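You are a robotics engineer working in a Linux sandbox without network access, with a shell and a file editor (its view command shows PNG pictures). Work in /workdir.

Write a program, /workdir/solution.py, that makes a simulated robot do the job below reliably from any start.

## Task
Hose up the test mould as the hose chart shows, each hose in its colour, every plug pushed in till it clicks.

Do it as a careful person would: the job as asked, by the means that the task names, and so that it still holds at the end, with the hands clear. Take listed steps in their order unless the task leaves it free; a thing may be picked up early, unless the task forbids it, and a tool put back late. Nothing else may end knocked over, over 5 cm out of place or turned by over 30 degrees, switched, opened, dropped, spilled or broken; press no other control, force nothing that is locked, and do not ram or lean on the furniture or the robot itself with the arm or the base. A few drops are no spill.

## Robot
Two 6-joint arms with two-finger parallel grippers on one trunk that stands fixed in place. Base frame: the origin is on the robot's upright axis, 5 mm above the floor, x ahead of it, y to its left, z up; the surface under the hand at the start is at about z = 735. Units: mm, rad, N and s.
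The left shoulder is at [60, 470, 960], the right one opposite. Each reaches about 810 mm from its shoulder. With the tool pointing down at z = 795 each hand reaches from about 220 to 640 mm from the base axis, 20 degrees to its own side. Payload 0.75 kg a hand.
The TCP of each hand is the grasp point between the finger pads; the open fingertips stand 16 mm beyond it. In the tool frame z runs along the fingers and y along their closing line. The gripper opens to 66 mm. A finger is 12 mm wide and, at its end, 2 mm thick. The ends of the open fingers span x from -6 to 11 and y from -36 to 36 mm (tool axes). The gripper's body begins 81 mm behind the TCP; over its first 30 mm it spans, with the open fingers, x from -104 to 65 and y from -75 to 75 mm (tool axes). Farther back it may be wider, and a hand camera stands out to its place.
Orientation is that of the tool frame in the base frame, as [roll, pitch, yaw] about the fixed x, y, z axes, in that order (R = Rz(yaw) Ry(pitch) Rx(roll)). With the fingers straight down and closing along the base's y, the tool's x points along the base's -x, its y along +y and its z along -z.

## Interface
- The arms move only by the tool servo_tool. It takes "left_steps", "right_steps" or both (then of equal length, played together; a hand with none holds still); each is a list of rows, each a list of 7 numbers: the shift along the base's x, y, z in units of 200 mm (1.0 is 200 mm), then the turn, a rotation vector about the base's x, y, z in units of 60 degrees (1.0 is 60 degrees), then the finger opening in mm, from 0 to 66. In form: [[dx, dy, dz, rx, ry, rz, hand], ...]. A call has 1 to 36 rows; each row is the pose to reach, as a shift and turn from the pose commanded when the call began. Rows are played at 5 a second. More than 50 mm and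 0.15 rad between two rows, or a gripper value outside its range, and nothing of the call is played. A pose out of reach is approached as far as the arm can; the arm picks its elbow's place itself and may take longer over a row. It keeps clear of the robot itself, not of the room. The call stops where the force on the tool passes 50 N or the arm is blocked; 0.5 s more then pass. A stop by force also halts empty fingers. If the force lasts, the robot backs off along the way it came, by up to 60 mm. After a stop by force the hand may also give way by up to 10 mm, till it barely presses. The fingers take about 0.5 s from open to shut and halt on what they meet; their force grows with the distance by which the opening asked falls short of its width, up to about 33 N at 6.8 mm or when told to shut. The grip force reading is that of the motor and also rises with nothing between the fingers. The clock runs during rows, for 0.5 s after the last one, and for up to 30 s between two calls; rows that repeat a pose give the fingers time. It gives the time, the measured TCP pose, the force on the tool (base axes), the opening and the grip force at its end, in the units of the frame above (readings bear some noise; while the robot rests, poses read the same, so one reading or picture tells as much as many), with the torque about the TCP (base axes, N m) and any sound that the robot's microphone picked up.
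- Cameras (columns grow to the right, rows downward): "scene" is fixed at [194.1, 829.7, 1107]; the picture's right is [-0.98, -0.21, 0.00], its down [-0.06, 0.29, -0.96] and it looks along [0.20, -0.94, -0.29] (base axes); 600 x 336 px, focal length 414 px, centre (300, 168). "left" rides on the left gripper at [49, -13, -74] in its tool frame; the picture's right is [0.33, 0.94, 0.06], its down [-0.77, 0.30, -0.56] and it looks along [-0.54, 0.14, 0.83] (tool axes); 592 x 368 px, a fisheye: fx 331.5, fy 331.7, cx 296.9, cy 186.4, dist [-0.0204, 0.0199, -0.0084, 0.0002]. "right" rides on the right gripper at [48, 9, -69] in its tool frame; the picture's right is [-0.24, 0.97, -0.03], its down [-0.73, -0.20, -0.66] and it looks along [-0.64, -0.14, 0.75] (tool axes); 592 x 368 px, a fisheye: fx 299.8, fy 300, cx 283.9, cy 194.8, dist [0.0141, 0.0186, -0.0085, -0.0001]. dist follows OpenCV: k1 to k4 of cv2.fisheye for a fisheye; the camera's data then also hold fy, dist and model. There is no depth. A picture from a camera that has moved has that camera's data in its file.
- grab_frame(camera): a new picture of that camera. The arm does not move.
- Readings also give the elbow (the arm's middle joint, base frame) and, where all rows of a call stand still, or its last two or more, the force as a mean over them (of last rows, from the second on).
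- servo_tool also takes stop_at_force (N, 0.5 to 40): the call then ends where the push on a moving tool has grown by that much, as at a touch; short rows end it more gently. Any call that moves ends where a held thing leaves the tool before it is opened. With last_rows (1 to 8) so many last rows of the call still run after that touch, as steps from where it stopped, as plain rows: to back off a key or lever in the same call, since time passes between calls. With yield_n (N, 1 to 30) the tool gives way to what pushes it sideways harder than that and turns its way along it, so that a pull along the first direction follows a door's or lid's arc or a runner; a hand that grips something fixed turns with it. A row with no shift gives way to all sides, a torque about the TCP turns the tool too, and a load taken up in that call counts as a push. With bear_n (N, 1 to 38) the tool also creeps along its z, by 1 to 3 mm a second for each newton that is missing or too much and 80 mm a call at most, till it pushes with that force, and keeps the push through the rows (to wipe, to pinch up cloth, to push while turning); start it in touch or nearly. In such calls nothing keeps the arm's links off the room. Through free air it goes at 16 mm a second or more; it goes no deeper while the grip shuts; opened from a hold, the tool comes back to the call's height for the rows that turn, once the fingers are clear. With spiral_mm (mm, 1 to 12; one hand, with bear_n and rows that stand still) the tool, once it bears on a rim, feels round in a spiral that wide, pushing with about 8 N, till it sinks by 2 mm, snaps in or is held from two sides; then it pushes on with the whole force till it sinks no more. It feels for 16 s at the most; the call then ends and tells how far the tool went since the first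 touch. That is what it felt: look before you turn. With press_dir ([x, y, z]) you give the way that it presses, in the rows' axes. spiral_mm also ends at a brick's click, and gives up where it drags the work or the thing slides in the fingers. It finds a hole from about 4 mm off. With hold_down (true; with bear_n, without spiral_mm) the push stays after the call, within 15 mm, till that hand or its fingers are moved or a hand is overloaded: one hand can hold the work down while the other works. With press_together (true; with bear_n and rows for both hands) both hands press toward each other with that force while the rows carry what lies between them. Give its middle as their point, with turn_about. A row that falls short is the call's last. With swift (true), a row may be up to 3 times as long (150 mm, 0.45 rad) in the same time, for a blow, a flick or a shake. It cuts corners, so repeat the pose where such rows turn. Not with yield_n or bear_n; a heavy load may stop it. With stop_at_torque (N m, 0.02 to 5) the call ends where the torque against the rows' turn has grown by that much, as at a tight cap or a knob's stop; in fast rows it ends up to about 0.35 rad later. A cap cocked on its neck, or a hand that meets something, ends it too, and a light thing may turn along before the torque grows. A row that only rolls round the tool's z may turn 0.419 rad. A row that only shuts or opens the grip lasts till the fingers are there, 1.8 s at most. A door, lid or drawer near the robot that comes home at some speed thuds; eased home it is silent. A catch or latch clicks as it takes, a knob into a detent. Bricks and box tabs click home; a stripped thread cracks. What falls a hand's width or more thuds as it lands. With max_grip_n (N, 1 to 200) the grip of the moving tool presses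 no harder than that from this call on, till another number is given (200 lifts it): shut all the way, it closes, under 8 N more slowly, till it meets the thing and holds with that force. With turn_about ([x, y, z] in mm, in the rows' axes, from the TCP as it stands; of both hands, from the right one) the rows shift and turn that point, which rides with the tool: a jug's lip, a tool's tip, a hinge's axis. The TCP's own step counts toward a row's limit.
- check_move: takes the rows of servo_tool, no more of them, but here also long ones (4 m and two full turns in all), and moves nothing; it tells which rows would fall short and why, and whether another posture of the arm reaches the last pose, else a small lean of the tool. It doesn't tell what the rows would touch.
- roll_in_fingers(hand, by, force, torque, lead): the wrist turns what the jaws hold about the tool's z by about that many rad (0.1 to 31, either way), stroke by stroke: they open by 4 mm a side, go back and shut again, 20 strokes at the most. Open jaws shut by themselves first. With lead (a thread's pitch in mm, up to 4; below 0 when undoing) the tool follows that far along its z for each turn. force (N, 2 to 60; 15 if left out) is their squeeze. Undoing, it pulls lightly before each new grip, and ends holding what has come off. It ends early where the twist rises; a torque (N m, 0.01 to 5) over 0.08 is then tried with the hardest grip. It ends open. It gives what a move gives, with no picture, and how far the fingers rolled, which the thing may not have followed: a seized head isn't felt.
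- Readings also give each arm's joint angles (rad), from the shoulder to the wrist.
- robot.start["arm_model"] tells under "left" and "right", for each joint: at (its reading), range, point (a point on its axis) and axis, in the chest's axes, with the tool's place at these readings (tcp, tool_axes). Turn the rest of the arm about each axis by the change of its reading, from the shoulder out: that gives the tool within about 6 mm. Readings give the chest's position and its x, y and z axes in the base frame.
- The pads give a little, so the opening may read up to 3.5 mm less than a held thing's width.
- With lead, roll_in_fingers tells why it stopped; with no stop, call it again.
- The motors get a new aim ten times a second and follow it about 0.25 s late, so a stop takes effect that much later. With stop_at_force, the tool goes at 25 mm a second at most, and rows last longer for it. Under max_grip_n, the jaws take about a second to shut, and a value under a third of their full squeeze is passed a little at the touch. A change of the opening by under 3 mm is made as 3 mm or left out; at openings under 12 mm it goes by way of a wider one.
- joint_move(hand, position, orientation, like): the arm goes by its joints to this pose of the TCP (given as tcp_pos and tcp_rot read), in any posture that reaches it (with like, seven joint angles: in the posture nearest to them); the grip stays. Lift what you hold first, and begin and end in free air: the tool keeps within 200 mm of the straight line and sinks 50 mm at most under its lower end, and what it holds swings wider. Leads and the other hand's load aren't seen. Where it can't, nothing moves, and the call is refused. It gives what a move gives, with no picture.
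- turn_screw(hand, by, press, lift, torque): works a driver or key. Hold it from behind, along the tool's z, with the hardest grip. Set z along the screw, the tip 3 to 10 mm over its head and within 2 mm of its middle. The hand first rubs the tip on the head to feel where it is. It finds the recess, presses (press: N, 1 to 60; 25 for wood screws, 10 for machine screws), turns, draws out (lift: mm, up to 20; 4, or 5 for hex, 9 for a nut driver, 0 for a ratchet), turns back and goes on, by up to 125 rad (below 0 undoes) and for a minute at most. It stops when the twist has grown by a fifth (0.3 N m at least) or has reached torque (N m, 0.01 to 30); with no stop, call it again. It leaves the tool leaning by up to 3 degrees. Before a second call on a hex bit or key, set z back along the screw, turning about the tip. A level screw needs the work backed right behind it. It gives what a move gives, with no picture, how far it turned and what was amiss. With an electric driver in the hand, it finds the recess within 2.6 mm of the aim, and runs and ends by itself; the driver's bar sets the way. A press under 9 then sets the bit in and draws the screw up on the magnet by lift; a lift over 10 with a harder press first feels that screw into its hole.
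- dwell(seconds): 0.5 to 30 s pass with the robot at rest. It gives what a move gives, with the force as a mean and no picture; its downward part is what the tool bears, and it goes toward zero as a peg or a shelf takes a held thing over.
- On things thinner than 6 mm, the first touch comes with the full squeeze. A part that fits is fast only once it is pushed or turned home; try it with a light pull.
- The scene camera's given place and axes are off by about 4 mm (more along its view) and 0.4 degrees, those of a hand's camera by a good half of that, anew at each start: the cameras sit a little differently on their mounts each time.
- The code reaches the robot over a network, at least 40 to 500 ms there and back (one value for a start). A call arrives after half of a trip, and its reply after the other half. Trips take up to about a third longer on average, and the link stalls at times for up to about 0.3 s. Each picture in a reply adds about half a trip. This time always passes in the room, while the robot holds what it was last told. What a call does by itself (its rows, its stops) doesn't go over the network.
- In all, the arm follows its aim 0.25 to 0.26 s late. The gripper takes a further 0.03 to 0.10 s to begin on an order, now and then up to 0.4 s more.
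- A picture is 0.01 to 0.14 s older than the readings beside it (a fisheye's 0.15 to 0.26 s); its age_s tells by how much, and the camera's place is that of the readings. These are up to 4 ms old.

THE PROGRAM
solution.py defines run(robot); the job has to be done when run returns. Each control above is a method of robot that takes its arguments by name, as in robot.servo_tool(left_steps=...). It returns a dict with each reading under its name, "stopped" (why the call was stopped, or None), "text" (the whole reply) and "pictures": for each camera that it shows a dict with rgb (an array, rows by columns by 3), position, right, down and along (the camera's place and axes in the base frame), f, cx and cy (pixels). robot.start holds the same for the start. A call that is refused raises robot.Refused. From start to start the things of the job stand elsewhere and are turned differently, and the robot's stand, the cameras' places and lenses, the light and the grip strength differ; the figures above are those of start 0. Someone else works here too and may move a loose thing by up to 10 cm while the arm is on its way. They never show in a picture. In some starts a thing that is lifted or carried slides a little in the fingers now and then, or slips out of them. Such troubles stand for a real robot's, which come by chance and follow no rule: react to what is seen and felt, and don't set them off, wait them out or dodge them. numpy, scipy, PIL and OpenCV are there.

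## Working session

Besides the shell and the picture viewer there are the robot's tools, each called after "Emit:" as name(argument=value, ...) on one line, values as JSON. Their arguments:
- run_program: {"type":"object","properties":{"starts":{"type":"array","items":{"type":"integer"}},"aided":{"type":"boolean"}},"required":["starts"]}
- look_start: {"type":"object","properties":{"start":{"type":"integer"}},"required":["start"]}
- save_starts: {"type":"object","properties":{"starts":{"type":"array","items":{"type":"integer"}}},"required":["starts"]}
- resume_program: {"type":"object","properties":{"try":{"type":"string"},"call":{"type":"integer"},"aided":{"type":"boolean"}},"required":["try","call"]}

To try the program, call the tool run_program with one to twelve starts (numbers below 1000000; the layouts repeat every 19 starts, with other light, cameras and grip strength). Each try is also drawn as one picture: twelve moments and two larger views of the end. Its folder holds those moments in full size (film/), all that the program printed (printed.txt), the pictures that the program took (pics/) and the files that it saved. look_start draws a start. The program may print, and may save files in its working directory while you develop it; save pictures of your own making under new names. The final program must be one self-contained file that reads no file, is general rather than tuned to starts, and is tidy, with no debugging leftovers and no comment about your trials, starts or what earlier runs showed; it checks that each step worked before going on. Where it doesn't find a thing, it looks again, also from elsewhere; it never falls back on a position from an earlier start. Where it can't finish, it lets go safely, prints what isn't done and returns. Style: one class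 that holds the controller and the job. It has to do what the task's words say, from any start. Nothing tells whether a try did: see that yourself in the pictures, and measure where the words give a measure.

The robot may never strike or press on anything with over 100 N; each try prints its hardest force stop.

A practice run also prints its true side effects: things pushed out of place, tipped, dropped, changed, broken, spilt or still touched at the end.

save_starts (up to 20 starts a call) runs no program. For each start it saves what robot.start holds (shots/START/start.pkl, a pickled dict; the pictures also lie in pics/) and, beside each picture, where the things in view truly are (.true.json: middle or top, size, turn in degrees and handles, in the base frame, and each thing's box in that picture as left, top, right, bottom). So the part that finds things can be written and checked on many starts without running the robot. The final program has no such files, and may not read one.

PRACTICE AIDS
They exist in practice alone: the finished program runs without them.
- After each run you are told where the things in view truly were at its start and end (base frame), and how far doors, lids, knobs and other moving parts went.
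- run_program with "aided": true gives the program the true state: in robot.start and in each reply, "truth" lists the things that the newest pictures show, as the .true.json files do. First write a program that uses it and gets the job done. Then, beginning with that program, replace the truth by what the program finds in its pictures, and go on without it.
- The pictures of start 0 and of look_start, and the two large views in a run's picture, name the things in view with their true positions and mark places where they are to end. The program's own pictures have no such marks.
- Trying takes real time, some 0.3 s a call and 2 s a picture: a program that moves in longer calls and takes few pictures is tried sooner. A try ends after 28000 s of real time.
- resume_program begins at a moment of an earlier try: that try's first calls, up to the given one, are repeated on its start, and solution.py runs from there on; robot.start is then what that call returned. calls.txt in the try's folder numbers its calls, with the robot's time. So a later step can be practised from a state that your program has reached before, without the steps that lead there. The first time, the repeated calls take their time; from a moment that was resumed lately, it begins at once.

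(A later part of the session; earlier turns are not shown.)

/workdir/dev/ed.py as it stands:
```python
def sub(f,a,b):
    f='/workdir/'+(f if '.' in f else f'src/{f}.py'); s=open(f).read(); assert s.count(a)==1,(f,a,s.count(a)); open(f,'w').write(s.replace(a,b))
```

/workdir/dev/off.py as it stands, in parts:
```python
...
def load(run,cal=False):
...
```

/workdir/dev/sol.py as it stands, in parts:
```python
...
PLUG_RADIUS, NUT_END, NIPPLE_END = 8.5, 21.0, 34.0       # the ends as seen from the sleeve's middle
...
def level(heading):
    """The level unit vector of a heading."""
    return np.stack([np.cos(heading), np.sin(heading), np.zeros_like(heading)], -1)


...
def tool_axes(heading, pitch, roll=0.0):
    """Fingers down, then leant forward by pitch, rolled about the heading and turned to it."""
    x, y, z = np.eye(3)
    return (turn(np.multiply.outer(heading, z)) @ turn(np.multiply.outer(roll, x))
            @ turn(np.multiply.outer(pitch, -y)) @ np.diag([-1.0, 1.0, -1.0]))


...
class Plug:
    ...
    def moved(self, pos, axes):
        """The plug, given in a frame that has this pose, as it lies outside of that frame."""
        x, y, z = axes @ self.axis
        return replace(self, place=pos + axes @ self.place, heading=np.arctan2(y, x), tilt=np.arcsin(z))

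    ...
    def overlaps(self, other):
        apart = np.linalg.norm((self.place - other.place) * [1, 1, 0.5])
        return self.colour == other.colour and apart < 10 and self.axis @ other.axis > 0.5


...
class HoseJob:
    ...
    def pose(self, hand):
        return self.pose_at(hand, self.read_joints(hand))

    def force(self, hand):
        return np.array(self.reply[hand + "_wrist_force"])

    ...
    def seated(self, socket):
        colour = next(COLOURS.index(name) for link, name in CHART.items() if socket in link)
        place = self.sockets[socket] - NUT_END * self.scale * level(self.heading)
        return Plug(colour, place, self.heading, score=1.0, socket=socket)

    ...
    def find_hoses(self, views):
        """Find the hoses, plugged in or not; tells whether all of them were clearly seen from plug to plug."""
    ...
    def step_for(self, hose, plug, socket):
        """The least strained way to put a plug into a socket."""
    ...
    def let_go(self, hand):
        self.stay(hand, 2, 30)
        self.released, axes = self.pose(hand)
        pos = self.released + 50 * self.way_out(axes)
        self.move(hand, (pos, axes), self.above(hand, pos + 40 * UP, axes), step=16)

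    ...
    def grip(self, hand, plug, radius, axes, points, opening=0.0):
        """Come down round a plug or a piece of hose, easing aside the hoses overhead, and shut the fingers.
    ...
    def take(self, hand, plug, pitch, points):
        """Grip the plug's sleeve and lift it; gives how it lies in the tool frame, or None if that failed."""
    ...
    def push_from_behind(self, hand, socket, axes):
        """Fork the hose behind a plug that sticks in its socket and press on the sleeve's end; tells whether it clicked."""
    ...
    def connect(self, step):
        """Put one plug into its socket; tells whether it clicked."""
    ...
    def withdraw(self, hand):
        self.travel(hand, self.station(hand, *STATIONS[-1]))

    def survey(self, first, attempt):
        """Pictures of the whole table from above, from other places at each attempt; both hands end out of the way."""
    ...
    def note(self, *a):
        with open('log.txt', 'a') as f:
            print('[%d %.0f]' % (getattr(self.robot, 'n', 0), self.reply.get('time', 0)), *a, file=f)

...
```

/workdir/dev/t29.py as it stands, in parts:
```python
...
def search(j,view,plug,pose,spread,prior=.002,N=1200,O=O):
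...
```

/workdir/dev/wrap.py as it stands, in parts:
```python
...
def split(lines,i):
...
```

View /workdir/start0/pics/000_scene.png

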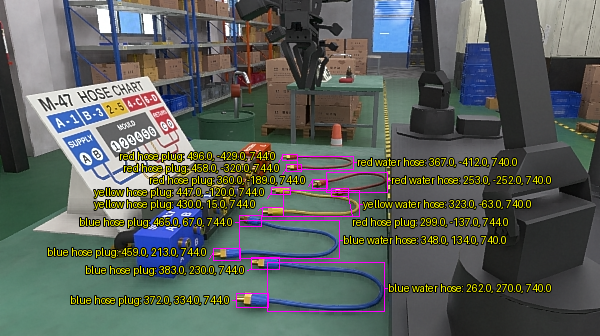

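```bash
cd /workdir; python3 dev/lg.py 029 | cut -c1-400; cat runs/029_start190018/log.txt | cut -c1-200 | tail -30; cat dev/t49.py; cat dev/lg.py; cat dev/ed.py; cat dev/build.py
```

```text
== 029_start190018
!blk9 | !blk11 | !blk13 | !blk15 | !blk17 | !blk19
[7 1394] lean 6 [1.3 0.9 0.1] [-8.  2.  1.] 6.1
[8 1396] lean 12 [ 2.1  1.3 -0.1] [-13.   2.   0.] 6.1
[9]   >> ['heard: snap', 'stopped in row 5 (left hand): the arm was blocked (hand on something outside); the commanded pose is now the measured one']
[9 1397] pulse 27 2 [4.8 1.3 2. ] [-1. -1. -0.] 6.1
[11]   >> ['stopped in row 4 (left hand): the arm was blocked (hand on something outside); the commanded pose is now the measured one']
[11 1400] pulse 31 2 [5.2 0.3 0.5] [-4.  2.  2.] 6.1
[13]   >> ['stopped in row 4 (left hand): the arm was blocked (hand on something outside); the commanded pose is now the measured one']
[13 1403] pulse 35 2 [ 5.2 -0.7  0. ] [-3.  2.  3.] 6.1
[15]   >> ['stopped in row 4 (left hand): the arm was blocked (hand on something outside); the commanded pose is now the measured one']
[15 1406] pulse 35 3 [ 5.4 -1.1  0.2] [-1. -2.  3.] 6.1
[17]   >> ['stopped in row 4 (left hand): the arm was blocked (hand on something outside); the commanded pose is now the measured one']
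[17 1409] pulse 35 4 [ 5.3 -1.   0.2] [-3.  2.  4.] 6.1
[19]   >> ['stopped in row 4 (left hand): the arm was blocked (hand on something outside); the commanded pose is now the measured one']
[19 1412] pulse 35 6 [ 5.4 -1.1 -0.2] [-4.  2.  4.] 6.1
"""lead (command - measured) in lean calls, blocked or not"""
import pickle,glob,re,sys,numpy as np
from scipy.spatial.transform import Rotation as R
out=[]
for d in sorted(glob.glob('/workdir/runs/02[0-7]_*')):
    try: log=open(d+'/log.txt').read(); f=open(d+'/calls.pkl','rb')
    except: continue
    leans={int(m[1]):int(m[2]) for m in re.finditer(r'\[(\d+) \d+\]   lean (\d+)',log)}
    cmd={}; n=-1; known={}
    while True:
        try: name,kw,r=pickle.load(f)
        except Exception: break
        n+=1
        if name=='start':
            for h in ('left','right'): cmd[h]=(np.array(r[h+'_tcp_pos']),R.from_euler('xyz',r[h+'_tcp_rot'])); known[h]=0
        if name!='servo_tool': continue
        h='left' if 'left_steps' in kw else 'right'; rows=np.array(kw[h+'_steps'])
        m=re.search(r'stopped in row (\d+)',r['text']); row=rows[int(m[1])-1] if m else rows[-1]
        c=(cmd[h][0]+200*row[:3],R.from_rotvec(row[3:6]*np.pi/3)*cmd[h][1])
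        at=(np.array(r[h+'_tcp_pos']),R.from_euler('xyz',r[h+'_tcp_rot']))
        if n in leans: out.append((d[-14:],n,h[0],leans[n],'blocked' in r['text'],known[h],round(np.linalg.norm(c[0]-at[0]),1),round((c[1]*at[1].inv()).magnitude(),3),(c[0]-at[0]).round()))
        cmd[h]=at if r['stopped'] and 'measured one' in r['text'] else c
        if r['stopped']: known[h]=1 if 'measured one' in r['text'] else -1
pickle.dump(out,open('/workdir/w/leads.pkl','wb'))
for o in out:
    if o[4]: print(*o)
ok=[o for o in out if not o[4] and o[5]>=0 and '022' not in o[0]]
print('largest unblocked'); 
for o in sorted(ok,key=lambda o:-o[6])[:8]+sorted(ok,key=lambda o:-o[7])[:5]: print(*o)
"""lg.py RUN [-v]: one line per step; steps that click at the first push are shown short unless -v"""
import sys,re,glob
full='-v' in sys.argv
for run in [r for a in sys.argv[1:] if a[0]!='-' for r in sorted(glob.glob(f'/workdir/runs/{a}'+('' if '_' in a else '_*')))]:
    S=[[]]
    for l in open(run+'/log.txt'):
        m=re.match(r'\[(\d+)[ \d]*\] +(\S+) ?(.*)',l)
        if not m: continue
        n,k,t=m.groups(); t=re.sub(r'\[ +','[',re.sub(r'\.(?=[ \]])','',re.sub(' +',' ',t))).replace(' ]',']')
        if k in('STEP','SHIFT','AGAIN','END','UNPLUG','CAUGHT'): S.append([f'{n} {k if k!="STEP" else ""} {t}'.replace('left','L').replace('right','R')])
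        elif k=='>>':
            for a,b in (('passed its limit','!50N'),('out of reach','!REACH'),('blocked','!blk'),('as was asked','!STOP'),('thud','!THUD'),('leaves','!LEFT'),('left the','!LEFT'),('slip','!SLIP')):
                if a in t: S[-1].append(b+n)
        elif k in('sight','down','grip','pushed','put','hose','lost','side'): S[-1].append(k+' '+t)
        elif k=='inspect': S[-1].append('in '+t)
    print('==',run.split('/')[-1]); short=[]
    for s in S:
        t=' | '.join(s)
        if not full and t.count('pushed')==1 and 'pushed True' in t and not re.search('!(?!blk)|lost',t): short.append(':'.join(s[0].split()[:2])+'/'+re.search(r'pushed True (\d+)',t)[1]); continue
        if short: print('  ok',*short); short=[]
        if t: print(t)
    if short: print('  ok',*short)
def sub(f,a,b):
    f='/workdir/'+(f if '.' in f else f'src/{f}.py'); s=open(f).read(); assert s.count(a)==1,(f,a,s.count(a)); open(f,'w').write(s.replace(a,b))
import sys,glob,re
mode=sys.argv[1] if len(sys.argv)>1 else 'dev'
src=''.join(open(f).read() for f in sorted(glob.glob('/workdir/src/*.py')))
dev=src+open('/workdir/dev/devtail.py').read()
open('/workdir/dev/sol.py','w').write(dev)
if mode=='final':
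    out=''.join(l for l in src.splitlines(True) if not l.rstrip().endswith('#D')).rstrip()+'\n\n\ndef run(robot):\n    HoseJob(robot).run()\n'
elif mode=='dev':
    out=dev+(open(sys.argv[2]).read() if len(sys.argv)>2 else '')
if mode!='lib': open('/workdir/solution.py','w').write(out)
```

```bash
cd /workdir && python3 dev/lg.py 027_start190018 | cut -c1-330 | tail -120
```

```text
== 027_start190018
  ok 84:1/23 134:A/27 181:6/23 231:D/23
280  B L 15 [374 158 751] 10 | sight [-0 -1 2] [-0 -3] 9 0.56 | down [-1.9 -0.4 1.1] [-9 7 14] 26 side 0 0 | grip 16.7 0.958 [2.8 0 10.4] 15.4 | in 16.7 [2.8 0.7 -1.2] [-0.4 0.4] 0.55 | pushed False 12 [3.7 -1.3 -0.4] | in 16.7 [0.1 -0.2 0.4] [-0.1 -1] 0.56 | pushed True 23 [19.7 -0.2 0.6]
342  3 L 15 [379 82 752] -55 | sight [-0 0 3] [0 -7] 11 0.55 | down [1.7 -0.6 1.4] [-4 5 9] 30 side 0 0 | grip 14.4 0.958 [5.9 0 9.8] 15.7 | in 14.4 [1 -0.3 5.5] [1.7 0.6] 0.52 | !blk368 | pushed False 27 [22.5 -1.2 0.8] | in 5.3 [-12.4 4.3 1.7] [-0.7 -0.8] 0.17 | in 5.3 [-19.5 3 6.5] [-0.6 1.9] 0.18
394  3 L 15 [452 109 753] -33 | sight [-0 0 4] [0 -11] 13 0.51 | down [-0.8 2.2 -4.1] [-5 5 3] 30 side 0 0 | grip 14.4 0.958 [1.3 0 4.5] 14.7 | in 14.4 [1.6 0.2 3] [0.7 -4.5] 0.55 | !blk422 | pushed False 27 [24.9 -1.1 1.3] | in 14.4 [-12.5 -0.4 -4.5] [1.9 7.7] 0.49 | in 14.4 [-0.5 0.2 -0.3] [1.2 1.4] 0.51 | !blk442 | pushed Fal
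529 AGAIN 
549 SHIFT 3 L [420 103 753] [353 160 752] | down [2.1 -0.3 -0.1] [-1 1 8] 26 side 0 0 | hose grip 4.6 | hose drag [-56 -21 0]
  ok 581:4/19 627:C/23
678  3 L 15 [344 88 752] -67 | sight [0 -0 3] [1 -5] 11 0.49 | down [-1 0.9 1.5] [-8 10 14] 30 side 0 0 | grip 16.0 0.958 [5 0 10.1] 15.5 | in 14.8 [3.1 0.2 1.7] [0.9 3.1] 0.5 | pushed False 23 [18.4 -0.2 -1.4] | !blk717 | pushed False 27 [9.1 -1.4 -1.2]
  ok 740:5/19
786  2 L 15 [401 152 752] 48 | sight [0 -1 1] [0 -5] 10 0.56 | down [0.9 -3.1 1.4] [-5 3 8] 30 side 0 0 | grip 16.7 0.958 [1.9 0 10.6] 15.0 | in 16.7 [1.7 0.6 1.4] [-0.4 -3.8] 0.51 | pushed False 12 [2.3 2.9 0.1] | in 16.7 [-0.3 0.4 0.6] [-1 -0.9] 0.52 | pushed True 23 [21 0.1 2]
846  3 L 15 [497 101 789] 1 | sight [-1 -0 3] [-1 -9] 49 0.59 | down [2.5 -1.4 -2.6] [2 -1 3] 30 side -20 0 | grip 14.4 0.958 [5.1 0 5.1] 15.3 | !STOP858 | lost 14.4 [-6.8 4.8 -2.2]
881 SHIFT 3 L [495 102 790] [464 104 752] | down [-1.6 -2.4 1.6] [-10 8 12] 26 side 0 0 | hose grip 4.9 | hose drag [-85 -31 0]
910  3 L 15 [496 102 789] -3 | sight [-1 -0 2] [1 -4] 47 0.55 | down [-0.2 0.3 -3.1] [-1 0 2] 30 side -20 0 | grip 14.4 0.958 [2.2 0 5.8] 15.2 | !STOP921 | lost 14.4 [-5.6 6.1 -2]
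944  3 L 15 [495 102 790] -4 | sight [-0 -0 2] [1 -6] 49 0.58 | down [0.6 -0.8 -2.5] [0 1 2] 30 side -20 0 | grip 14.4 0.958 [3 0 5.8] 15.4 | !STOP955 | lost 14.4 [-6.3 6.2 -2.9]
978 SHIFT 3 L [495 103 790] [463 105 752] | down [-0.3 -2.2 1.5] [-8 7 9] 26 side 0 0 | hose grip 3.8
1006  3 L 15 [494 103 791] -4 | sight [0 -0 1] [1 -5] 49 0.58 | down [1.6 -2 -0.9] [1 -2 2] 30 side -20 0 | grip 14.4 0.958 [5.1 0 6.9] 15.3 | !STOP1018 | lost 14.4 [-7 6 -0.4]
  ok 1041:3/27
1093 END 123456ABCD
```

```bash
cd /workdir && grep -vE 'trim' runs/027_start190018/log.txt | awk -F'[][ ]' '{n=$2+0; if ((n>=350&&n<=372)||(n>=405&&n<=515)||(n>=690&&n<=720)||(n>=1041&&n<=1075)) print}' | sed -E 's/ +/ /g' | cut -c1-150 | grep -v step | head -150
```

```text
[350 698] grip 14.4 0.958 [5.9 0. 9.8] 15.7
[353 710] VIEW bore [5.89, 0.0, 9.83] 0.2746 0
[354 710] inspect 14.4 [ 1. -0.3 5.5] [1.7 0.6] 0.52
[354 710] bore [0. 0. 0.2] 0.85
[354 710] aim [ 0.84 -1.04]
[361 722] lean 3 [ 5.3 -1.3 0.1] [-0.1 0.1 -0. ] [-8. 5. 1.] 14.4
[362 724] lean 6 [ 5.9 -1. 0.1] [ 0. -0. -0.1] [-13. 7. 2.] 14.4
[363 725] lean 9 [ 8.4 -0.8 -0.1] [-0.1 -0.3 -0. ] [-15. 6. 2.] 14.4
[364 727] lean 12 [ 9.5 -0.9 -0.6] [ 0.1 -0.1 -0.1] [-20. 9. 0.] 14.4
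[365 729] lean 15 [10.7 -1.2 -0.7] [ 0.1 -0.2 -0.2] [-23. 10. 1.] 14.4
[366 731] lean 19 [12.1 -0.9 -1.6] [ 0.3 -0.1 -0. ] [-25. 9. 1.] 14.4
[367 733] lean 23 [16.1 -0.5 -1. ] [ 0. -0.4 0. ] [-25. 4. 0.] 14.4
[368] >> ['stopped in row 5 (left hand): the arm was blocked; the commanded pose is now the measured one']
[368 734] lean 27 [22.5 -1.2 0.8] [-0.3 -1. -0.3] [ 5. -6. 2.] 14.4
[368 734] pushed False 27 [22.5 -1.2 0.8]
[371 741] VIEW bore [3.31, 0.58, 4.46] 0.2845 0
[372 741] inspect 5.3 [-12.4 4.3 1.7] [-0.7 -0.8] 0.17
[372 741] inspect 5.3 [-19.5 3. 6.5] [-0.6 1.9] 0.18
[407 812] VIEW bore [1.29, 0.0, 4.52] 0.2565 0
[408 812] inspect 14.4 [1.6 0.2 3. ] [ 0.7 -4.5] 0.55
[408 812] bore [0. 0. 0.] 0.86
[408 812] aim [ 0.84 -1.04]
[415 824] lean 3 [ 4.1 -1. 0.4] [ 0.3 -0.1 -0.3] [-11. 6. 2.] 14.4
[416 826] lean 6 [ 7. -0.6 0.4] [ 0.2 -0.3 -0.3] [-13. 8. 2.] 14.4
[417 827] lean 9 [ 8.6 -0.9 0.4] [ 0.4 -0.1 -0.1] [-11. 2. 1.] 14.4
[418 829] lean 12 [ 9.3 -0.9 -0.7] [ 0.4 -0. -0.2] [-21. 9. 2.] 14.4
[419 831] lean 15 [ 9.8 -1. -1.1] [ 0.6 0.1 -0.4] [-21. 6. 2.] 14.4
[420 833] lean 19 [12. -0.7 -1.5] [ 0.5 -0. -0.2] [-28. 9. 3.] 14.4
[421 835] lean 23 [16.5 -0.8 -0.8] [ 0.2 -0.5 -0.1] [-28. 6. 1.] 14.4
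[422] >> ['stopped in row 6 (left hand): the arm was blocked; the commanded pose is now the measured one']
[422 836] lean 27 [24.9 -1.1 1.3] [ 0.1 -1.2 -0.2] [ 3. -3. 2.] 14.4
[422 836] pushed False 27 [24.9 -1.1 1.3]
[425 843] VIEW bore [-0.47, 0.64, 4.55] 0.1774 0
[426 843] inspect 14.4 [-12.5 -0.4 -4.5] [1.9 7.7] 0.49
[427 846] VIEW bore [11.55, 0.84, 2.55] 0.312 0
[428 846] inspect 14.4 [-0.5 0.2 -0.3] [1.2 1.4] 0.51
[428 846] bore [ 0. -0.5 0.2] 0.89
[428 846] aim [ 1.44 -2.64]
[435 857] lean 3 [ 2.9 -1.8 0.7] [ 0.3 0.1 -0.1] [-10. 7. 6.] 14.4
[436 859] lean 6 [ 6.4 -1.6 0.6] [-0. -0.1 -0.3] [-13. 6. 2.] 14.4
[437 861] lean 9 [ 8.8 -1.7 1. ] [ 0.1 -0.2 -0.1] [-16. 8. 4.] 14.4
[438 863] lean 12 [ 9.7 -2. 0.3] [ 0.2 0. -0.3] [-25. 11. 7.] 14.4
[439 865] lean 15 [10. -1.9 0.2] [ 0.4 0. -0.4] [-21. 6. 6.] 14.4
[440 866] lean 19 [13.8 -1.8 -0.3] [ 0.4 -0.4 -0.3] [-26. 7. 2.] 14.4
[441 868] lean 23 [15.1 -1.7 -0.1] [ 0.5 -0.2 -0.4] [-27. 3. 3.] 14.4
[442] >> ['stopped in row 4 (left hand): the arm was blocked (hand on something outside); the commanded pose is now the measured one']
[442 870] lean 27 [14.7 -2.5 0.3] [ 0.6 -0.1 -0.6] [1. 1. 5.] 14.4
[442 870] pushed False 27 [14.7 -2.5 0.3]
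[445 876] VIEW bore [11.82, 0.67, 1.9] 0.3367 0
[446 876] inspect 14.4 [-4.1 -0.5 -1.8] [4.2 8.4] 0.51
[447 879] VIEW bore [14.32, 1.63, -2.15] 0.4829 0
[448 879] inspect 14.4 [ 0.2 0.2 -0.1] [ 3.9 -0. ] 0.51
[448 879] bore [0. 0. 0.2] 0.79
[448 879] aim [1.64 0.56]
[455 891] lean 3 [ 3.4 -1.5 -1. ] [-0.2 -0. -0.2] [-8. 6. 0.] 14.4
[456 893] lean 6 [ 5.8 -1.4 -1.4] [-0.1 -0. 0. ] [-12. 7. 1.] 14.4
[457 894] lean 9 [ 8.9 -1.5 -1.4] [-0.1 -0.2 0. ] [-16. 6. 0.] 14.4
[458 896] lean 12 [10.2 -1.8 -2.2] [ 0. -0. -0.2] [-19. 9. 1.] 14.4
[459 898] lean 15 [10.9 -1.6 -2.3] [-0.1 -0. 0.1] [-22. 7. 3.] 14.4
[460 900] lean 19 [11.7 -1.9 -2.3] [0.1 0.1 0. ] [-32. 12. 4.] 14.4
[461 902] lean 23 [11.8 -1.8 -2.4] [ 0.5 0.2 -0.2] [-34. 10. 4.] 14.4
[462] >> ['stopped in row 3 (left hand): the arm was blocked (hand on something outside); the commanded pose is now the measured one']
[462 903] lean 27 [11.3 -2.4 -1.9] [ 0.7 0.1 -0.2] [ 0. -0. -0.] 14.4
[462 903] pushed False 27 [11.3 -2.4 -1.9]
[465 909] VIEW bore [14.18, 1.68, -1.92] 0.4829 0
[466 909] inspect 14.4 [ 0.5 -0.4 -1.7] [5.3 5.6] 0.5
[467 912] VIEW bore [12.85, 1.8, -2.93] 0.5798 0
[468 912] inspect 14.4 [ 0.4 -0.1 0.5] [ 6. -1.5] 0.48
[468 912] bore [ 0. -0.5 0.2] 0.73
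[468 912] aim [-0.96 -1.04]
[475 924] lean 3 [ 4.2 0.4 -0.4] [ 0.3 -0. -0.5] [-8. 6. 2.] 14.4
[476 926] lean 6 [ 7. 1. -0.1] [ 0.2 0.1 -0.1] [-12. 8. 1.] 14.4
[477 927] lean 9 [ 9.2 0.9 -0.2] [ 0.1 -0.1 -0.5] [-12. 5. 1.] 14.4
[478 929] lean 12 [10.6 0.6 -0.6] [ 0.2 0. -0.5] [-19. 8. 1.] 14.4
[479 931] lean 15 [11.8 0.7 -0.7] [ 0.5 0.2 -0.4] [-24. 11. 5.] 14.4
[480 933] lean 19 [12.3 0.7 -0.8] [ 0.8 0.2 -0.6] [-27. 9. 4.] 14.4
[481 935] lean 23 [12.9 0.8 -0.8] [ 0.6 0.2 -0.5] [-31. 8. 3.] 14.4
[482] >> ['stopped in row 4 (left hand): the arm was blocked (hand on something outside); the commanded pose is now the measured one']
[482 936] lean 27 [12.6 0.3 -0.4] [ 0.7 0.2 -0.5] [-2. 2. 2.] 14.4
[482 936] pushed False 27 [12.6 0.3 -0.4]
[485 942] VIEW bore [12.64, 2.03, -2.45] 0.5539 0
[486 942] inspect 14.4 [-0.7 -0. -1.5] [6.5 4.8] 0.46
[487 945] VIEW bore [12.51, 2.06, -3.75] 0.637 0
[488 945] inspect 14.4 [-0. 0.3 0.2] [ 6.2 -0.3] 0.46
[488 945] bore [ 0. -0.2 0.2] 0.6
[488 945] aim [ 3.24 -1.04]
[495 957] lean 3 [ 2.6 -1. -0.3] [-0.1 0. 0.1] [-9. 5. 4.] 14.4
[496 959] lean 6 [ 4.3 -3.1 1. ] [-0.4 -0.4 -0.3] [-10. 5. 1.] 14.4
[497 961] lean 9 [ 8.6 -3.5 0.7] [-0.4 -0.4 0.1] [-12. 6. 1.] 14.4
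[498 962] lean 12 [10.6 -3.6 0.4] [-0.1 -0.3 0.3] [-14. 4. -0.] 14.4
[499 964] lean 15 [11.4 -3.8 -0.1] [-0. -0.1 0.2] [-23. 8. 3.] 14.4
[500 966] lean 19 [11.6 -3.7 -0.2] [0.1 0. 0.2] [-26. 7. 5.] 14.4
[501 968] lean 23 [11.8 -3.7 -0.3] [0.3 0. 0.1] [-30. 10. 5.] 14.4
[502] >> ['stopped in row 3 (left hand): the arm was blocked (hand on something outside); the commanded pose is now the measured one']
[502 969] lean 27 [11.5 -4.2 -0. ] [ 0.4 0. -0. ] [-2. 2. 3.] 14.4
[502 969] pushed False 27 [11.5 -4.2 -0. ]
[505 976] VIEW bore [12.49, 2.23, -3.8] 0.6315 0
[506 976] inspect 14.4 [ 0.5 -0.7 -0.8] [8.2 2.6] 0.4
[506 976] put down [434. 95. 761.]
[696 1358] lean 3 [ 5. -0.6 -0. ] [ 0.1 -0.4 -0.1] [-8. 5. 2.] 14.4
[697 1360] lean 6 [ 7.5 -0.6 -0.2] [ 0. -0.4 -0.3] [-12. 6. 2.] 14.4
[698 1362] lean 9 [ 9.2 -0.6 -1.4] [ 0.6 -0.1 -0.1] [-18. 9. 2.] 14.4
[699 1364] lean 12 [10. -0.7 -1.4] [ 0.5 -0.1 -0.1] [-18. 6. 4.] 14.4
[700 1366] lean 15 [10.8 -0.8 -1.9] [ 0.5 -0. -0.2] [-28. 12. 5.] 14.4
[701 1367] lean 19 [13. -0.7 -1.7] [ 0.4 -0.3 -0.1] [-27. 7. 4.] 14.4
[702 1369] lean 23 [18.4 -0.2 -1.4] [ 0.5 -0.7 -0.2] [-28. 6. 2.] 14.4
[702 1369] pushed False 23 [18.4 -0.2 -1.4]
[709 1382] BEHIND 6.1
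[710 1384] lean 3 [ 8.6 -0.2 -0.4] [ 0. -0.1 -0.1] [-9. 7. 2.] 6.1
[711 1385] lean 6 [ 9.1 -0.5 -0.3] [ 0.2 0. -0. ] [-14. 8. 2.] 6.1
[712 1387] lean 9 [ 9.6 -0.5 -0.8] [ 0.4 0. -0.2] [-17. 9. 2.] 6.1
[713 1389] lean 12 [10.3 -0.8 -0.6] [ 0.2 0. -0.2] [-18. 7. 2.] 6.1
[714 1391] lean 15 [10.6 -0.6 -0.8] [ 0.2 -0.1 -0.2] [-18. 5. 2.] 6.1
[715 1393] lean 19 [11.5 -0.2 -0.7] [ 0.4 0. -0.1] [-26. 8. 2.] 6.1
[716 1394] lean 23 [12. -0.4 -0.6] [ 0.4 -0.1 -0.3] [-24. 2. 2.] 6.1
[717] >> ['stopped in row 4 (left hand): the arm was blocked (hand on something outside); the commanded pose is now the measured one']
[717 1396] lean 27 [ 9.1 -1.4 -1.2] [ 0.4 0.4 -0.2] [-3. 2. 2.] 6.1
[717 1396] pushed False 27 [ 9.1 -1.4 -1.2]
[1041 1978] done [('A1', 9.9), ('25', 15.3), ('4C', 14.1), ('6D', 8.4)] {'A': 1.0, 'B': 0.95, '1': 1.0, '2': 1.0, '3': 1.0, '4': 1.0, '5': 1.0, '6': 1
[1041 1978] pairs margin 9.4 [(8.2, ('', array([494., 103., 790.]), -3, 1.51), ('B', array([488., 301., 789.]), 4, 1.0))]
[1041 1978] plan [('3', 'l', 15, 0.0, 4.73)]
[1041 1978] STEP 3 left 15 [494. 103. 790.] -3
[1042 1987] VIEW hover
[1043 1987] sight [-0. -1. 2.] [-0. -5.] 48 0.59
[1047 1996] down [ 1.2 -0.7 -3.4] [-4. 3. 1.] 30 side -20 0
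[1048 1997] grip 14.4 0.958 [3.8 0. 5. ] 15.0
[1051 2009] VIEW bore [3.83, 0.0, 4.97] 0.2627 0
[1052 2009] inspect 14.4 [ 2.2 -0.1 -1.3] [ 1.2 -1.5] 0.5
[1052 2009] bore [ 0. -0.2 0.2] 0.87
[1052 2009] aim [ 1.08 -1.68]
[1059 2020] lean 3 [ 4.7 -0.7 0.3] [ 0.3 0. -0.3] [-12. 8. 2.] 14.4
[1060 2022] lean 6 [ 7.1 -0.9 0.6] [ 0.2 -0.1 -0.3] [-12. 6. 2.] 14.4
[1061 2024] lean 9 [ 8.7 -0.8 0.3] [ 0.3 0.1 -0.4] [-19. 10. 1.] 14.4
[1062 2026] lean 12 [ 9.7 -0.9 0.4] [ 0.6 0.1 -0.7] [-18. 5. 2.] 14.4
[1063 2028] lean 15 [10.9 -1.1 -0.8] [ 0.7 0.1 -0.6] [-20. 5. 2.] 14.4
[1064 2030] lean 19 [11.7 -0.6 -1.3] [ 0.7 0.2 -0.6] [-26. 9. 2.] 14.4
[1065 2032] lean 23 [16.5 -0.7 -0.7] [ 0.3 -0.2 -0.7] [-28. 6. -0.] 14.4
[1066] >> ['heard: snap', 'stopped in row 5 (left hand): the arm was blocked; the commanded pose is now the measured one']
[1066 2033] lean 27 [24.7 -1.3 1.4] [-0. -1.1 -0.5] [ 5. -5. -0.] 14.4
[1066 2033] pushed True 27 [24.7 -1.3 1.4]
```

```bash
cd /workdir && ls runs/026_start190012 | head; head -5 runs/026_start190012/calls.txt | cut -c1-250; grep -ciE 'stop' runs/026_start190012/calls.txt; grep -iE 'limit|passed' runs/026_start19001{2,3,7}/calls.txt | cut -c1-250 | head -20; cat dev/devtail.py
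```

```text
calls.txt
film
film.png
pics
printed.txt
solution.py
1 2.6 s servo_tool
2 6.8 s servo_tool
3 10.9 s servo_tool
4 11.1 s grab_frame
5 13.3 s servo_tool
0

    def on_plane(self, view, pixels, point, normal=UP):
        """Where the rays through pixels meet a plane."""
        place, axes = self.camera(view)
        rays = self.local_rays(view, pixels) @ axes.T
        return place + rays * (((point - place) @ normal) / (rays @ normal))[..., None]

    def note(self, *a):
        with open('log.txt', 'a') as f:
            print('[%d %.0f]' % (getattr(self.robot, 'n', 0), self.reply.get('time', 0)), *a, file=f)

    def keep(self):
        d = {k: v for k, v in self.__dict__.items() if k not in ('robot', 'reply', 'hoses', 'hose_map', 'cal', 'votes', 'note', 'find_row')}
        with open('state.pkl', 'ab') as f: _pickle.dump((self.robot.n, d), f)


import pickle as _pickle, time as _time
np.set_printoptions(precision=2, suppress=True, linewidth=200, legacy='1.25')


class Spy:
    def __init__(s, robot):
        s.r = robot; s.start = robot.start; s.Refused = robot.Refused; s.n = 0; s.truth = robot.start.get('truth')
        s.f = open('calls.pkl', 'wb'); _pickle.dump(('start', {}, robot.start), s.f)

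    def __getattr__(s, name):
        def call(**kw):
            d = getattr(s.r, name)(**kw); s.n += 1
            if 'truth' in d: s.truth = d['truth']
            _pickle.dump((name, kw, d), s.f); s.f.flush()
            ex = [l for l in d['text'].split('\n') if not l.startswith(('left_', 'right_', 'time', 'chest', 'taken', 'stops so far')) and 'allow a turn' not in l]
            if ex:
                with open('log.txt', 'a') as f: print('[%d]   >>' % s.n, ex, file=f)
            return d
        return call


def _stream(p):
    f = open(p, 'rb')
    while True:
        try: yield _pickle.load(f)
        except EOFError: return


def run(robot):
    spy = Spy(robot)
    if 'RESUME' in globals():
        name, n = RESUME
        for k, (call, kw, d) in zip(range(n + 1), _stream(f'/workdir/runs/{name}/calls.pkl')):
            if k == 0:
                spy.start = d; job = HoseJob(spy); spy.f.seek(0); spy.f.truncate(); _pickle.dump(('start', {}, d), spy.f)
            if call == 'servo_tool':
                job.reply = d
                for h in HANDS:
                    if h + '_steps' in kw: job.opening[h] = kw[h + '_steps'][-1][6]
        for k, d in _stream(f'/workdir/runs/{name}/state.pkl'):
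            if k <= n: job.__dict__.update({a: b for a, b in d.items() if a != 'opening'})
        job.find_row = lambda attempt: True
    else:
        job = HoseJob(spy)
    (experiment if 'experiment' in globals() else HoseJob.run)(job)
```

```bash
cd /workdir && grep -l "passed its limit" runs/*/log.txt; for r in $(grep -l "passed its limit" runs/02*/log.txt); do echo == $r; grep -vE 'trim' $r | grep -B3 -A1 "passed its limit" | sed -E 's/ +/ /g' | cut -c1-170 | head -40; done
```

```text
runs/004_start0/log.txt
runs/008_start0/log.txt
runs/008_start16/log.txt
runs/008_start5/log.txt
runs/011_start5/log.txt
runs/014_start0/log.txt
runs/014_start8/log.txt
runs/015_start9/log.txt
runs/016_start26/log.txt
runs/019_start26/log.txt
runs/020_start1002/log.txt
runs/021_start49/log.txt
runs/023_start66/log.txt
runs/023_start68/log.txt
== runs/020_start1002/log.txt
[538 1027] VIEW hover
[539 1027] sight [ 3. 2. -3.] [-1. -1.] 9 0.43
[543 1035] down [-0.1 -1.6 3.1] [-9. -3. 32.] 31 side 0 0
[544] >> ['stopped in row 4 (left hand): the force on the tool passed its limit at 54 N (the readings are from after the stop); the commanded pose is now the measured one
[545 1038] grip 17.3 1.0 [ 3. 0. 12.1] 15.8
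== runs/021_start49/log.txt
[573 1423] VIEW hover
[574 1423] sight [ 1. 1. -2.] [ 1. -3.] 10 0.55
[582 1442] down [-2.4 -2.4 2.5] [-10. -13. 22.] 30 side -15 10
[584] >> ['stopped in row 1 (right hand): the force on the tool passed its limit at 52 N (the readings are from after the stop); the commanded pose is now the measured on
[584 1446] grip 15.1 0.913 [ 3.1 0. 11.7] 15.0
== runs/023_start66/log.txt
[563 1195] down [ 1.9 -2. -0.5] [-1. 0. 7.] 26 side 0 0
[564 1197] hose grip 5.6
[564 1197] hose drag [-90. 0. 0.]
[567] >> ['stopped in row 8 (left hand): the force on the tool passed its limit at 54 N (the readings are from after the stop); the commanded pose is now the measured one
[587 1245] done [('B3', 12.1), ('25', 14.7), ('4C', 8.6), ('6D', 8.9)] {'A': 0.0, 'B': 0.99, '1': 0.0, '2': 1.0, '3': 1.0, '4': 1.0, '5': 0.96, '6': 1.0, 'C': 1.0, 'D': 1
== runs/023_start68/log.txt
[587 1260] lean 27 [ 6.4 0.7 -1.5] [-0.5 0.7 0.3] [-40. -6. 4.] 16.6
[588 1262] lean 31 [ 6.8 0.9 -1.8] [-0.5 0.7 0.5] [-42. -4. 5.] 16.6
[589 1264] lean 35 [ 6.9 0.9 -2. ] [-0.6 0.7 0.6] [-44. -3. 5.] 16.6
[590] >> ['stopped in row 6 (right hand): the force on the tool passed its limit at 50 N (the readings are from after the stop); the commanded pose is now the measured on
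[590 1266] lean 39 [ 6.3 0.7 -2.4] [-0.7 1. 0.8] [-1. -1. 3.] 16.6
--
[608 1300] lean 27 [ 6.6 0.9 -2.6] [-0.3 0.6 1. ] [-36. -4. 1.] 16.4
[609 1302] lean 31 [ 6.7 0.6 -2.8] [-0.3 0.6 1.2] [-38. -2. 2.] 16.4
[610 1304] lean 35 [ 6.9 0.5 -2.8] [-0.4 0.6 1.3] [-44. -3. 3.] 16.4
[611] >> ['stopped in row 6 (right hand): the force on the tool passed its limit at 50 N (the readings are from after the stop); the commanded pose is now the measured on
[611 1306] lean 39 [ 6.3 0.3 -2.8] [-0.5 0.7 1.4] [-1. -1. 2.] 16.4
--
[648 1377] lean 27 [ 6.2 2.5 -2.5] [-0.3 0.9 0.6] [-36. -4. 2.] 16.4
[649 1379] lean 31 [ 6.4 2.5 -2.8] [-0.3 0.9 0.7] [-43. -5. 5.] 16.4
[650 1381] lean 35 [ 6.4 2.5 -3.2] [-0.3 0.9 0.8] [-45. -5. 5.] 16.4
[651] >> ['stopped in row 3 (right hand): the force on the tool passed its limit at 50 N (the readings are from after the stop); the commanded pose is now the measured on
[651 1382] lean 39 [ 5.8 2.3 -3.5] [-0.4 1.1 0.8] [-1. -1. 2.] 16.4
```

```bash
cd /workdir && python3 - <<'E'
import glob,re,collections
c=collections.Counter()
for f in sorted(glob.glob('runs/0[12][0-9]_*/log.txt')):
    if int(f[5:8])<15: continue
    L=open(f).read().split('\n')
    for i,l in enumerate(L):
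        if 'heard' in l:
            s=re.search(r"heard: ([^']*)",l)[1]
            nxt=L[i+1]
            k=(s,'lean' in nxt and nxt.split()[0][1:]==l.split(']')[0][1:])
            c[k]+=1
            if not k[1]: print(f,l[:60],'|',L[i-1][:70],'|',nxt[:70])
print(c)
E
grep -n "def seated" -A8 src/*.py; cat src/65_hoses.py; python3 - <<'E'
import pickle
f=open('/workdir/runs/029_start190018/calls.pkl','rb')
for i in range(12):
    n,k,r=pickle.load(f)
    if r.get('stopped'): print(repr(r['stopped']), [k for k in r])
E
```

```text
runs/029_start190018/log.txt [9]   >> ['heard: snap', 'stopped in row 5 (left hand): the  | [8 1396] lean 12 [ 2.1  1.3 -0.1] [-13.   2.   0.] 6.1 | [9 1397] pulse 27 2 [4.8 1.3 2. ] [-1. -1. -0.] 6.1
Counter({('snap', True): 366, ('snap', False): 1})
src/65_hoses.py:52:    def seated(self, socket):
src/65_hoses.py-53-        colour = next(COLOURS.index(name) for link, name in CHART.items() if socket in link)
src/65_hoses.py-54-        place = self.sockets[socket] - NUT_END * self.scale * level(self.heading)
src/65_hoses.py-55-        return Plug(colour, place, self.heading, score=1.0, socket=socket)
src/65_hoses.py-56-
src/65_hoses.py-57-    def pair_up(self, plugs, count):
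src/65_hoses.py-58-        """The likeliest hoses, count at the most, that join plugs of one colour, and whether they are beyond doubt."""
src/65_hoses.py-59-        worst, joins = WORST_HOSE * (2 if count == 1 else 1), []
src/65_hoses.py-60-        for plug in plugs[:2 * count + 1]:
    # ---------------------------------------------------------------- hoses

    def map_hoses(self, views):
        """How much each colour looks like the middle of a hose, in a stack of layers over the table."""
        x, y = np.mgrid[AREA[0][0]:AREA[1][0]:CELL[0], AREA[0][1]:AREA[1][1]:CELL[1]]
        layers = []
        for z in self.table + LOWEST_LAYER + CELL[2] * np.arange(12):
            shares = self.colour_map(views, np.dstack([x, y, np.full_like(x, z)]), favour=2)
            layers.append(cv2.GaussianBlur(shares, (0, 0), 1.3) * ramp(cv2.GaussianBlur(shares, (0, 0), 7), 0.95, 0.7))
        self.hose_map = np.moveaxis(layers, (3, 0), (0, 3))

    def hose_at(self, points):
        """The three colours' shares at points."""
        at = np.moveaxis((points - [*AREA[0], self.table + LOWEST_LAYER]) / CELL, -1, 0)
        return np.stack([ndimage.map_coordinates(layers, at, order=1, mode="nearest") for layers in self.hose_map], -1)

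    def fade(self, hose):
        """Weaken a hose in the map, so that others may cross it but aren't traced along it."""
        cells = ((hose.course[:, :2] - AREA[0]) / CELL[:2]).round().astype(np.int32)
        weight = cv2.polylines(np.ones(self.hose_map.shape[1:3], np.float32), [cells[:, ::-1].copy()], False, 0.5, 6)
        self.hose_map[hose.ends[0].colour] *= weight[..., None]

    def trace(self, plug, ends):
        """Follow the hose from a plug by a beam search: the likeliest hose to each end, and last to an unseen end."""
        bends, rises = (a.ravel() for a in np.meshgrid([0, 0.06, -0.06, 0.13, -0.13, 0.25, -0.25, 0.45, -0.45], [0, 2, -2]))
        courses = (plug.place - 14 * plug.axis)[None, None]
        headings, costs = np.array([plug.heading + np.pi]), np.zeros(1)
        hoses, unseen = [Hose((plug, end), courses[0], np.inf) for end in ends], None
        for length in np.arange(5, 1.12 * HOSE_LENGTH, 5):
            headings = headings[:, None] + bends
            places = courses[:, -1:] + np.sqrt(25 - rises ** 2)[:, None] * level(headings) + np.outer(rises, UP)
            shares, height = self.hose_at(places), places[..., 2] - self.table - HOSE_RADIUS
            seen = np.maximum(shares[..., plug.colour], 0.6 * shares.max(-1))
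            costs = costs[:, None] + (1 - seen) ** 2 + 5 * bends ** 2 + 0.02 * abs(rises) + 0.0005 * abs(height) + (height < -9)
            order = np.argsort(costs, axis=None)
            coarse = 2.0 ** np.digitize(costs - costs.min(), [0.6, 1.5])       # so that weaker branches stay in the beam
            cells = ((np.dstack([places / [3, 3, 8], headings / 0.12]) / coarse[..., None]).round()
                     @ [1e1, 1e4, 1e7, 1e10] + coarse).flat[order]
            keep = np.unravel_index(order[np.sort(np.unique(cells, return_index=True)[1])[:700]], costs.shape)
            courses = np.concatenate([courses[keep[0]], places[keep][:, None]], 1)
            headings, costs = headings[keep], costs[keep]
            if length < HOSE_LENGTH:
                end = Plug(plug.colour, courses[0, -1] + 17 * level(headings[0]) + 3 * UP, headings[0], score=-0.3)
                unseen = Hose((plug, end), courses[0], costs[0])
            for hose, end in zip(hoses, ends if length > 0.8 * HOSE_LENGTH else []):
                gap = np.linalg.norm(courses[:, -1] - end.place + 17 * end.axis, axis=1)
                total = costs + (gap / 6) ** 2 + 5 * wrap(headings - end.heading) ** 2 + ((length - HOSE_LENGTH) / 10) ** 2
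                if total.min() < hose.cost:
                    hose.course, hose.cost = courses[total.argmin()], total.min()
        return hoses + [unseen]

    def seated(self, socket):
        colour = next(COLOURS.index(name) for link, name in CHART.items() if socket in link)
        place = self.sockets[socket] - NUT_END * self.scale * level(self.heading)
        return Plug(colour, place, self.heading, score=1.0, socket=socket)

    def pair_up(self, plugs, count):
        """The likeliest hoses, count at the most, that join plugs of one colour, and whether they are beyond doubt."""
        worst, joins = WORST_HOSE * (2 if count == 1 else 1), []
        for plug in plugs[:2 * count + 1]:
            for hose in self.trace(plug,
                                   [other for other in plugs if other is not plug and not (plug.socket and other.socket)]):
                hose.cost += 8 * sum(1 - min(end.score, 1) for end in hose.ends)
                joins += [hose] * int(hose.cost < worst)

        def total(hoses):
            shared = sum(np.sum(cKDTree(a.course[:, :2]).query(b.course[:, :2])[0] < 3) + 1e3 * len(set(a.ends) & set(b.ends))
                         for a, b in itertools.combinations(hoses, 2))
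            unclaimed = sum(bool(plug.socket) for plug in plugs) - sum(len(hose.sockets) for hose in hoses)
            return sum(hose.cost - worst for hose in hoses) + 0.2 * shared + 1e3 * (len(hoses) + unclaimed > count)

        choices = sorted((c for n in range(count + 1) for c in itertools.combinations(joins, n)), key=total)
        pairings = [{frozenset(end for end in hose.ends if end.score > 0.7) for hose in choice} for choice in choices]
        lead = (next((total(choice) for choice, pairs in zip(choices, pairings) if pairs != pairings[0]), np.inf)
                - total(choices[0]))
        self.note('pairs', 'margin', round(lead, 1), [(round(h.cost, 1), *[(e.socket, e.place.round(), round(np.degrees(e.heading)), round(e.score, 2)) for e in h.ends]) for h in choices[0]])  #D
        return choices[0], lead > 2.5 and sum(map(len, pairings[0])) == 2 * count

    def find_hoses(self, views):
        """Find the hoses, plugged in or not; tells whether all of them were clearly seen from plug to plug."""
        self.filled = {socket for socket in self.filled if self.occupied(socket, views) > 0.25}
        self.map_hoses(views)
        open_links = Counter(COLOURS.index(name) for link, name in CHART.items() if not self.filled >= set(link))
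        done = [link for link in CHART if self.filled >= set(link)]
        plugs = [self.seated(socket) for socket in sorted(self.filled.difference(*done))] + self.find_plugs(views, open_links)
        self.hoses = [self.trace(self.seated(a), [self.seated(b)])[0] for a, b in done]
        self.note('done', [(link, round(h.cost, 1)) for link, h in zip(done, self.hoses)], {s: round(float(self.occupied(s, views)), 2) for s in SOCKETS})  #D
        for hose, link in zip(self.hoses, done):
            if hose.cost > 2 * WORST_HOSE:
                hose.course = self.final_course(link)
            self.fade(hose)
        found = [self.pair_up([plug for plug in plugs if plug.colour == colour], count) for colour, count in open_links.items()]
        self.hoses += [hose for hoses, _ in found for hose in hoses]
        return all(sure for _, sure in found)

'stopped in row 5 (left hand): the arm was blocked (hand on something outside); the commanded pose is now the measured one' ['stopped', 'text', 'time', 'left_tcp_pos', 'left_tcp_rot', 'left_wrist_force', 'left_moment', 'left_grip_width', 'left_finger_force', 'left_joint angles', 'left_elbow', 'right_tcp_pos', 'right_tcp_rot', 'right_wrist_force', 'right_moment', 'right_grip_width', 'right_finger_force', 'right_joint angles', 'right_elbow', "left joints allow a turn about the tool's z of", 'chest position', 'chest axes', 'heard', 'stops so far', 'stopped in row 5 (left hand)', 'truth', 'pictures']
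'stopped in row 4 (left hand): the arm was blocked (hand on something outside); the commanded pose is now the measured one' ['stopped', 'text', 'time', 'left_tcp_pos', 'left_tcp_rot', 'left_wrist_force', 'left_moment', 'left_grip_width', 'left_finger_force', 'left_joint angles', 'left_elbow', 'right_tcp_pos', 'right_tcp_rot', 'right_wrist_force', 'right_moment', 'right_grip_width', 'right_finger_force', 'right_joint angles', 'right_elbow', "left joints allow a turn about the tool's z of", 'chest position', 'chest axes', 'stops so far', 'stopped in row 4 (left hand)', 'truth', 'pictures']
```

```bash
cd /workdir && python3 - <<'E'
import sys; sys.path.insert(0,'dev')
from ed import sub
sub('80_handle','''harder and harder; gives 'clicked', 'missed' or, if the fingers went on alone, 'slid'.

        The arm is far softer sideways than lengthwise, so each joint is led by what it yields to the force."""''',
'''harder and harder; gives 'clicked', 'missed' or, if the plug is in but not home, 'stuck'.

        The arm is far softer sideways than lengthwise, so each joint is led by what it yields to the force. So long a
        lead may end a call as blocked; the next push then builds up anew, and faster."""''')
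sub('80_handle','''> 6 + 2 * slid or self.reply["stopped"]
            if clicked or slid or missed:''','''> 6 + 2 * slid
            if clicked or slid or missed or "force" in (self.reply["stopped"] or ""):''')
sub('80_handle','''"slid" if slid and not missed else "missed"''','''"stuck" if max(depths) > 10 and not missed else "missed"''')
sub('80_handle','''    def bring(self''','''    def push_home(self, step, points):
        """Come down round a plug that was left sticking in its socket and press it home; tells whether it clicked."""
        axes = tool_axes(self.heading, step.pitch)
        behind = self.seated(step.socket).moved(-20 * level(self.heading), np.eye(3))
        self.grip(step.hand, behind, PLUG_RADIUS, axes, points, 26)
        clicked = self.push_from_behind(step.hand, step.socket, axes)
        self.let_go(step.hand)
        return clicked

    def bring(self''')
sub('80_handle','''        held = plug and self.take(''','''        if plug and plug.overlaps(self.seated(step.socket)) and self.push_home(step, points):
            return True
        held = plug and self.take(''')
E
cat > dev/e10.py <<'E'


RESUME=('027_start190018',N_)
def experiment(self):
    self.find_hoses(self.survey('left',0))
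    hose=[h for h in self.hoses if h.sockets=={'B'}][0]
    plug=[e for e in hose.ends if not e.socket][0]
    self.note('RESULT',self.connect(self.step_for(hose,plug,'3')))
    self.withdraw('left')
E
python3 - <<'E'
import pickle
f=open('/workdir/runs/027_start190018/state.pkl','rb')
while True:
    try: print(pickle.load(f)[0],end=' ')
    except EOFError: break
E
```

```text
64 114 161 211 260 322 374 509 561 607 658 720 766 826 861 890 924 958 986 1021 1069 
```

```bash
cd /workdir && sed 's/N_/322/' dev/e10.py > w/e.py && python3 dev/build.py dev w/e.py && python3 -m py_compile solution.py && echo ok
```

```text
ok
```

Emit:
resume_program(try="027_start190018", call=322, aided=true)

```text
start 190018: the program ran to its end; ended at 789 s after 77 calls; force stops 0; side effects: none; picture: runs/030_start190018/film.png
truly, at the start (base frame, mm): blue water hose middle [340.0, 298.0, 751.0]; blue hose plug middle [414.0, 401.0, 754.0], turned -60.0 degrees; blue hose plug middle [470.0, 302.0, 754.0], turned -65.0 degrees; blue water hose middle [285.0, 90.0, 753.0]; blue hose plug middle [388.0, 159.0, 754.0], turned -80.0 degrees; blue hose plug middle [408.0, 63.0, 754.0], turned -79.0 degrees; yellow water hose middle [283.0, 65.0, 754.0]; yellow hose plug middle [390.0, 134.0, 754.0], turned -80.0 degrees; yellow hose plug middle [403.0, 41.0, 755.0], turned -77.0 degrees; red water hose middle [317.0, -27.0, 751.0]; red hose plug middle [451.0, -2.0, 754.0], turned -116.0 degrees; red hose plug middle [404.0, -104.0, 754.0], turned -121.0 degrees; red water hose middle [353.0, -247.0, 751.0]; red hose plug middle [453.0, -173.0, 754.0], turned -78.0 degrees; red hose plug middle [479.0, -272.0, 754.0], turned -78.0 degrees
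truly, at the end (base frame, mm): blue water hose middle [395.0, 271.0, 771.0]; blue hose plug middle [502.0, 357.0, 791.0], turned -86.0 degrees; blue hose plug middle [511.0, 201.0, 792.0], turned -87.0 degrees; blue water hose middle [403.0, 196.0, 776.0]; blue hose plug middle [505.0, 301.0, 792.0], turned -86.0 degrees; blue hose plug middle [516.0, 100.0, 791.0], turned -86.0 degrees; yellow water hose middle [283.0, 66.0, 754.0]; yellow hose plug middle [391.0, 134.0, 754.0], turned -80.0 degrees; yellow hose plug middle [403.0, 41.0, 755.0], turned -77.0 degrees; red water hose middle [317.0, -27.0, 751.0]; red hose plug middle [451.0, -2.0, 754.0], turned -116.0 degrees; red hose plug middle [404.0, -104.0, 754.0], turned -121.0 degrees; red water hose middle [417.0, -135.0, 774.0]; red hose plug middle [524.0, -51.0, 791.0], turned -86.0 degrees; red hose plug middle [532.0, -208.0, 791.0], turned -85.0 degrees
```

```bash
cd /workdir && cat > dev/raw.sh <<'E'
# raw.sh RUN [from to]
grep -vE 'trim|  step|VIEW|pairs|done' /workdir/runs/$1/log.txt | awk -F'[][ ]' -v a=${2:-0} -v b=${3:-99999} '{n=$2+0; if (n>=a&&n<=b) print}' | sed -E 's/ +/ /g; s/; the commanded pose.*//' | cut -c1-130
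E
bash dev/raw.sh 030_start190018; sed 's/N_/826/' dev/e10.py > w/e.py && python3 dev/build.py dev w/e.py
```

```text
[20 672] STEP 3 left 15 [378. 82. 755.] -55
[22 687] sight [0. 0. 0.] [ 1. -7.] 11 0.53
[28 698] down [1.1 1.3 1.2] [-8. 10. 10.] 30 side 0 0
[29 700] grip 14.4 0.958 [5.6 0. 9.8] 15.4
[33 712] inspect 14.4 [ 2.7 -0.5 6.4] [ 2. -0.1] 0.51
[35 714] inspect 14.4 [-0.2 0.2 -0.2] [1.6 0.7] 0.53
[35 714] bore [ 0. -0.2 0.2] 0.87
[35 714] aim [ 0.84 -1.04]
[39 722] lean 3 [1.2 3.7 1.1] [ 0. -0.1 0.7] [-9. 7. 2.] 14.4
[40 724] lean 6 [1.4 3.5 0.6] [0.1 0.1 0.2] [-13. 7. 2.] 14.4
[41 725] lean 9 [ 1.8 3.1 -0.4] [0.2 0.2 0.1] [-11. -0. 3.] 14.4
[42 727] lean 12 [ 1.9 3.2 -0.6] [0.2 0.2 0.1] [-16. 3. 2.] 14.4
[42 727] pushed False 12 [ 1.9 3.2 -0.6]
[46 734] inspect 14.4 [-0.5 0.4 1.4] [ 0.8 -2.8] 0.53
[46 734] bore [ 0. -0.2 0.2] 0.87
[46 734] aim [ 1.44 -2.64]
[53 745] lean 3 [ 1.1 -1.7 -1.2] [ 0.3 0.4 -0. ] [-16. 11. 2.] 14.4
[54 747] lean 6 [ 1.2 -1.8 -1.2] [0.1 0.5 0.1] [-12. 5. 1.] 14.4
[55 749] lean 9 [ 1.3 -1.6 -1.3] [0.2 0.4 0.4] [-21. 10. 2.] 14.4
[56 751] lean 12 [ 1.4 -1.7 -1.5] [0.3 0.4 0.3] [-17. 2. 2.] 14.4
[56 751] pushed False 12 [ 1.4 -1.7 -1.5]
[60 757] inspect 14.4 [-0.2 0.1 0. ] [ 0.8 -3.9] 0.52
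[60 757] bore [ 0. -0.2 0.2] 0.85
[60 757] aim [1.64 0.56]
[67 769] lean 3 [ 2.9 -1.1 -1.5] [-0.1 0.1 -0.2] [-10. 6. 0.] 14.4
[68 771] lean 6 [ 4.8 -1.4 -1.9] [-0.2 -0.2 -0.2] [-11. 5. 0.] 14.4
[69 773] lean 9 [ 7.7 -1.3 -1.7] [-0.2 -0.2 -0.2] [-13. 3. -1.] 14.4
[70 774] lean 12 [ 8.8 -1.4 -1.8] [-0. -0.2 -0.2] [-16. 2. -1.] 14.4
[71 776] lean 15 [ 9.6 -1.3 -2.1] [-0. -0.2 -0.4] [-23. 8. -1.] 14.4
[72 778] lean 19 [11.1 -1.4 -2.8] [ 0.3 0. -0.3] [-26. 7. 1.] 14.4
[73] >> ['heard: snap']
[73 780] lean 23 [15.6 -0.9 -1.8] [-0. -0.5 -0.2] [-24. 2. -0.] 14.4
[73 780] pushed True 23 [15.6 -0.9 -1.8]
[76 785] RESULT True
```

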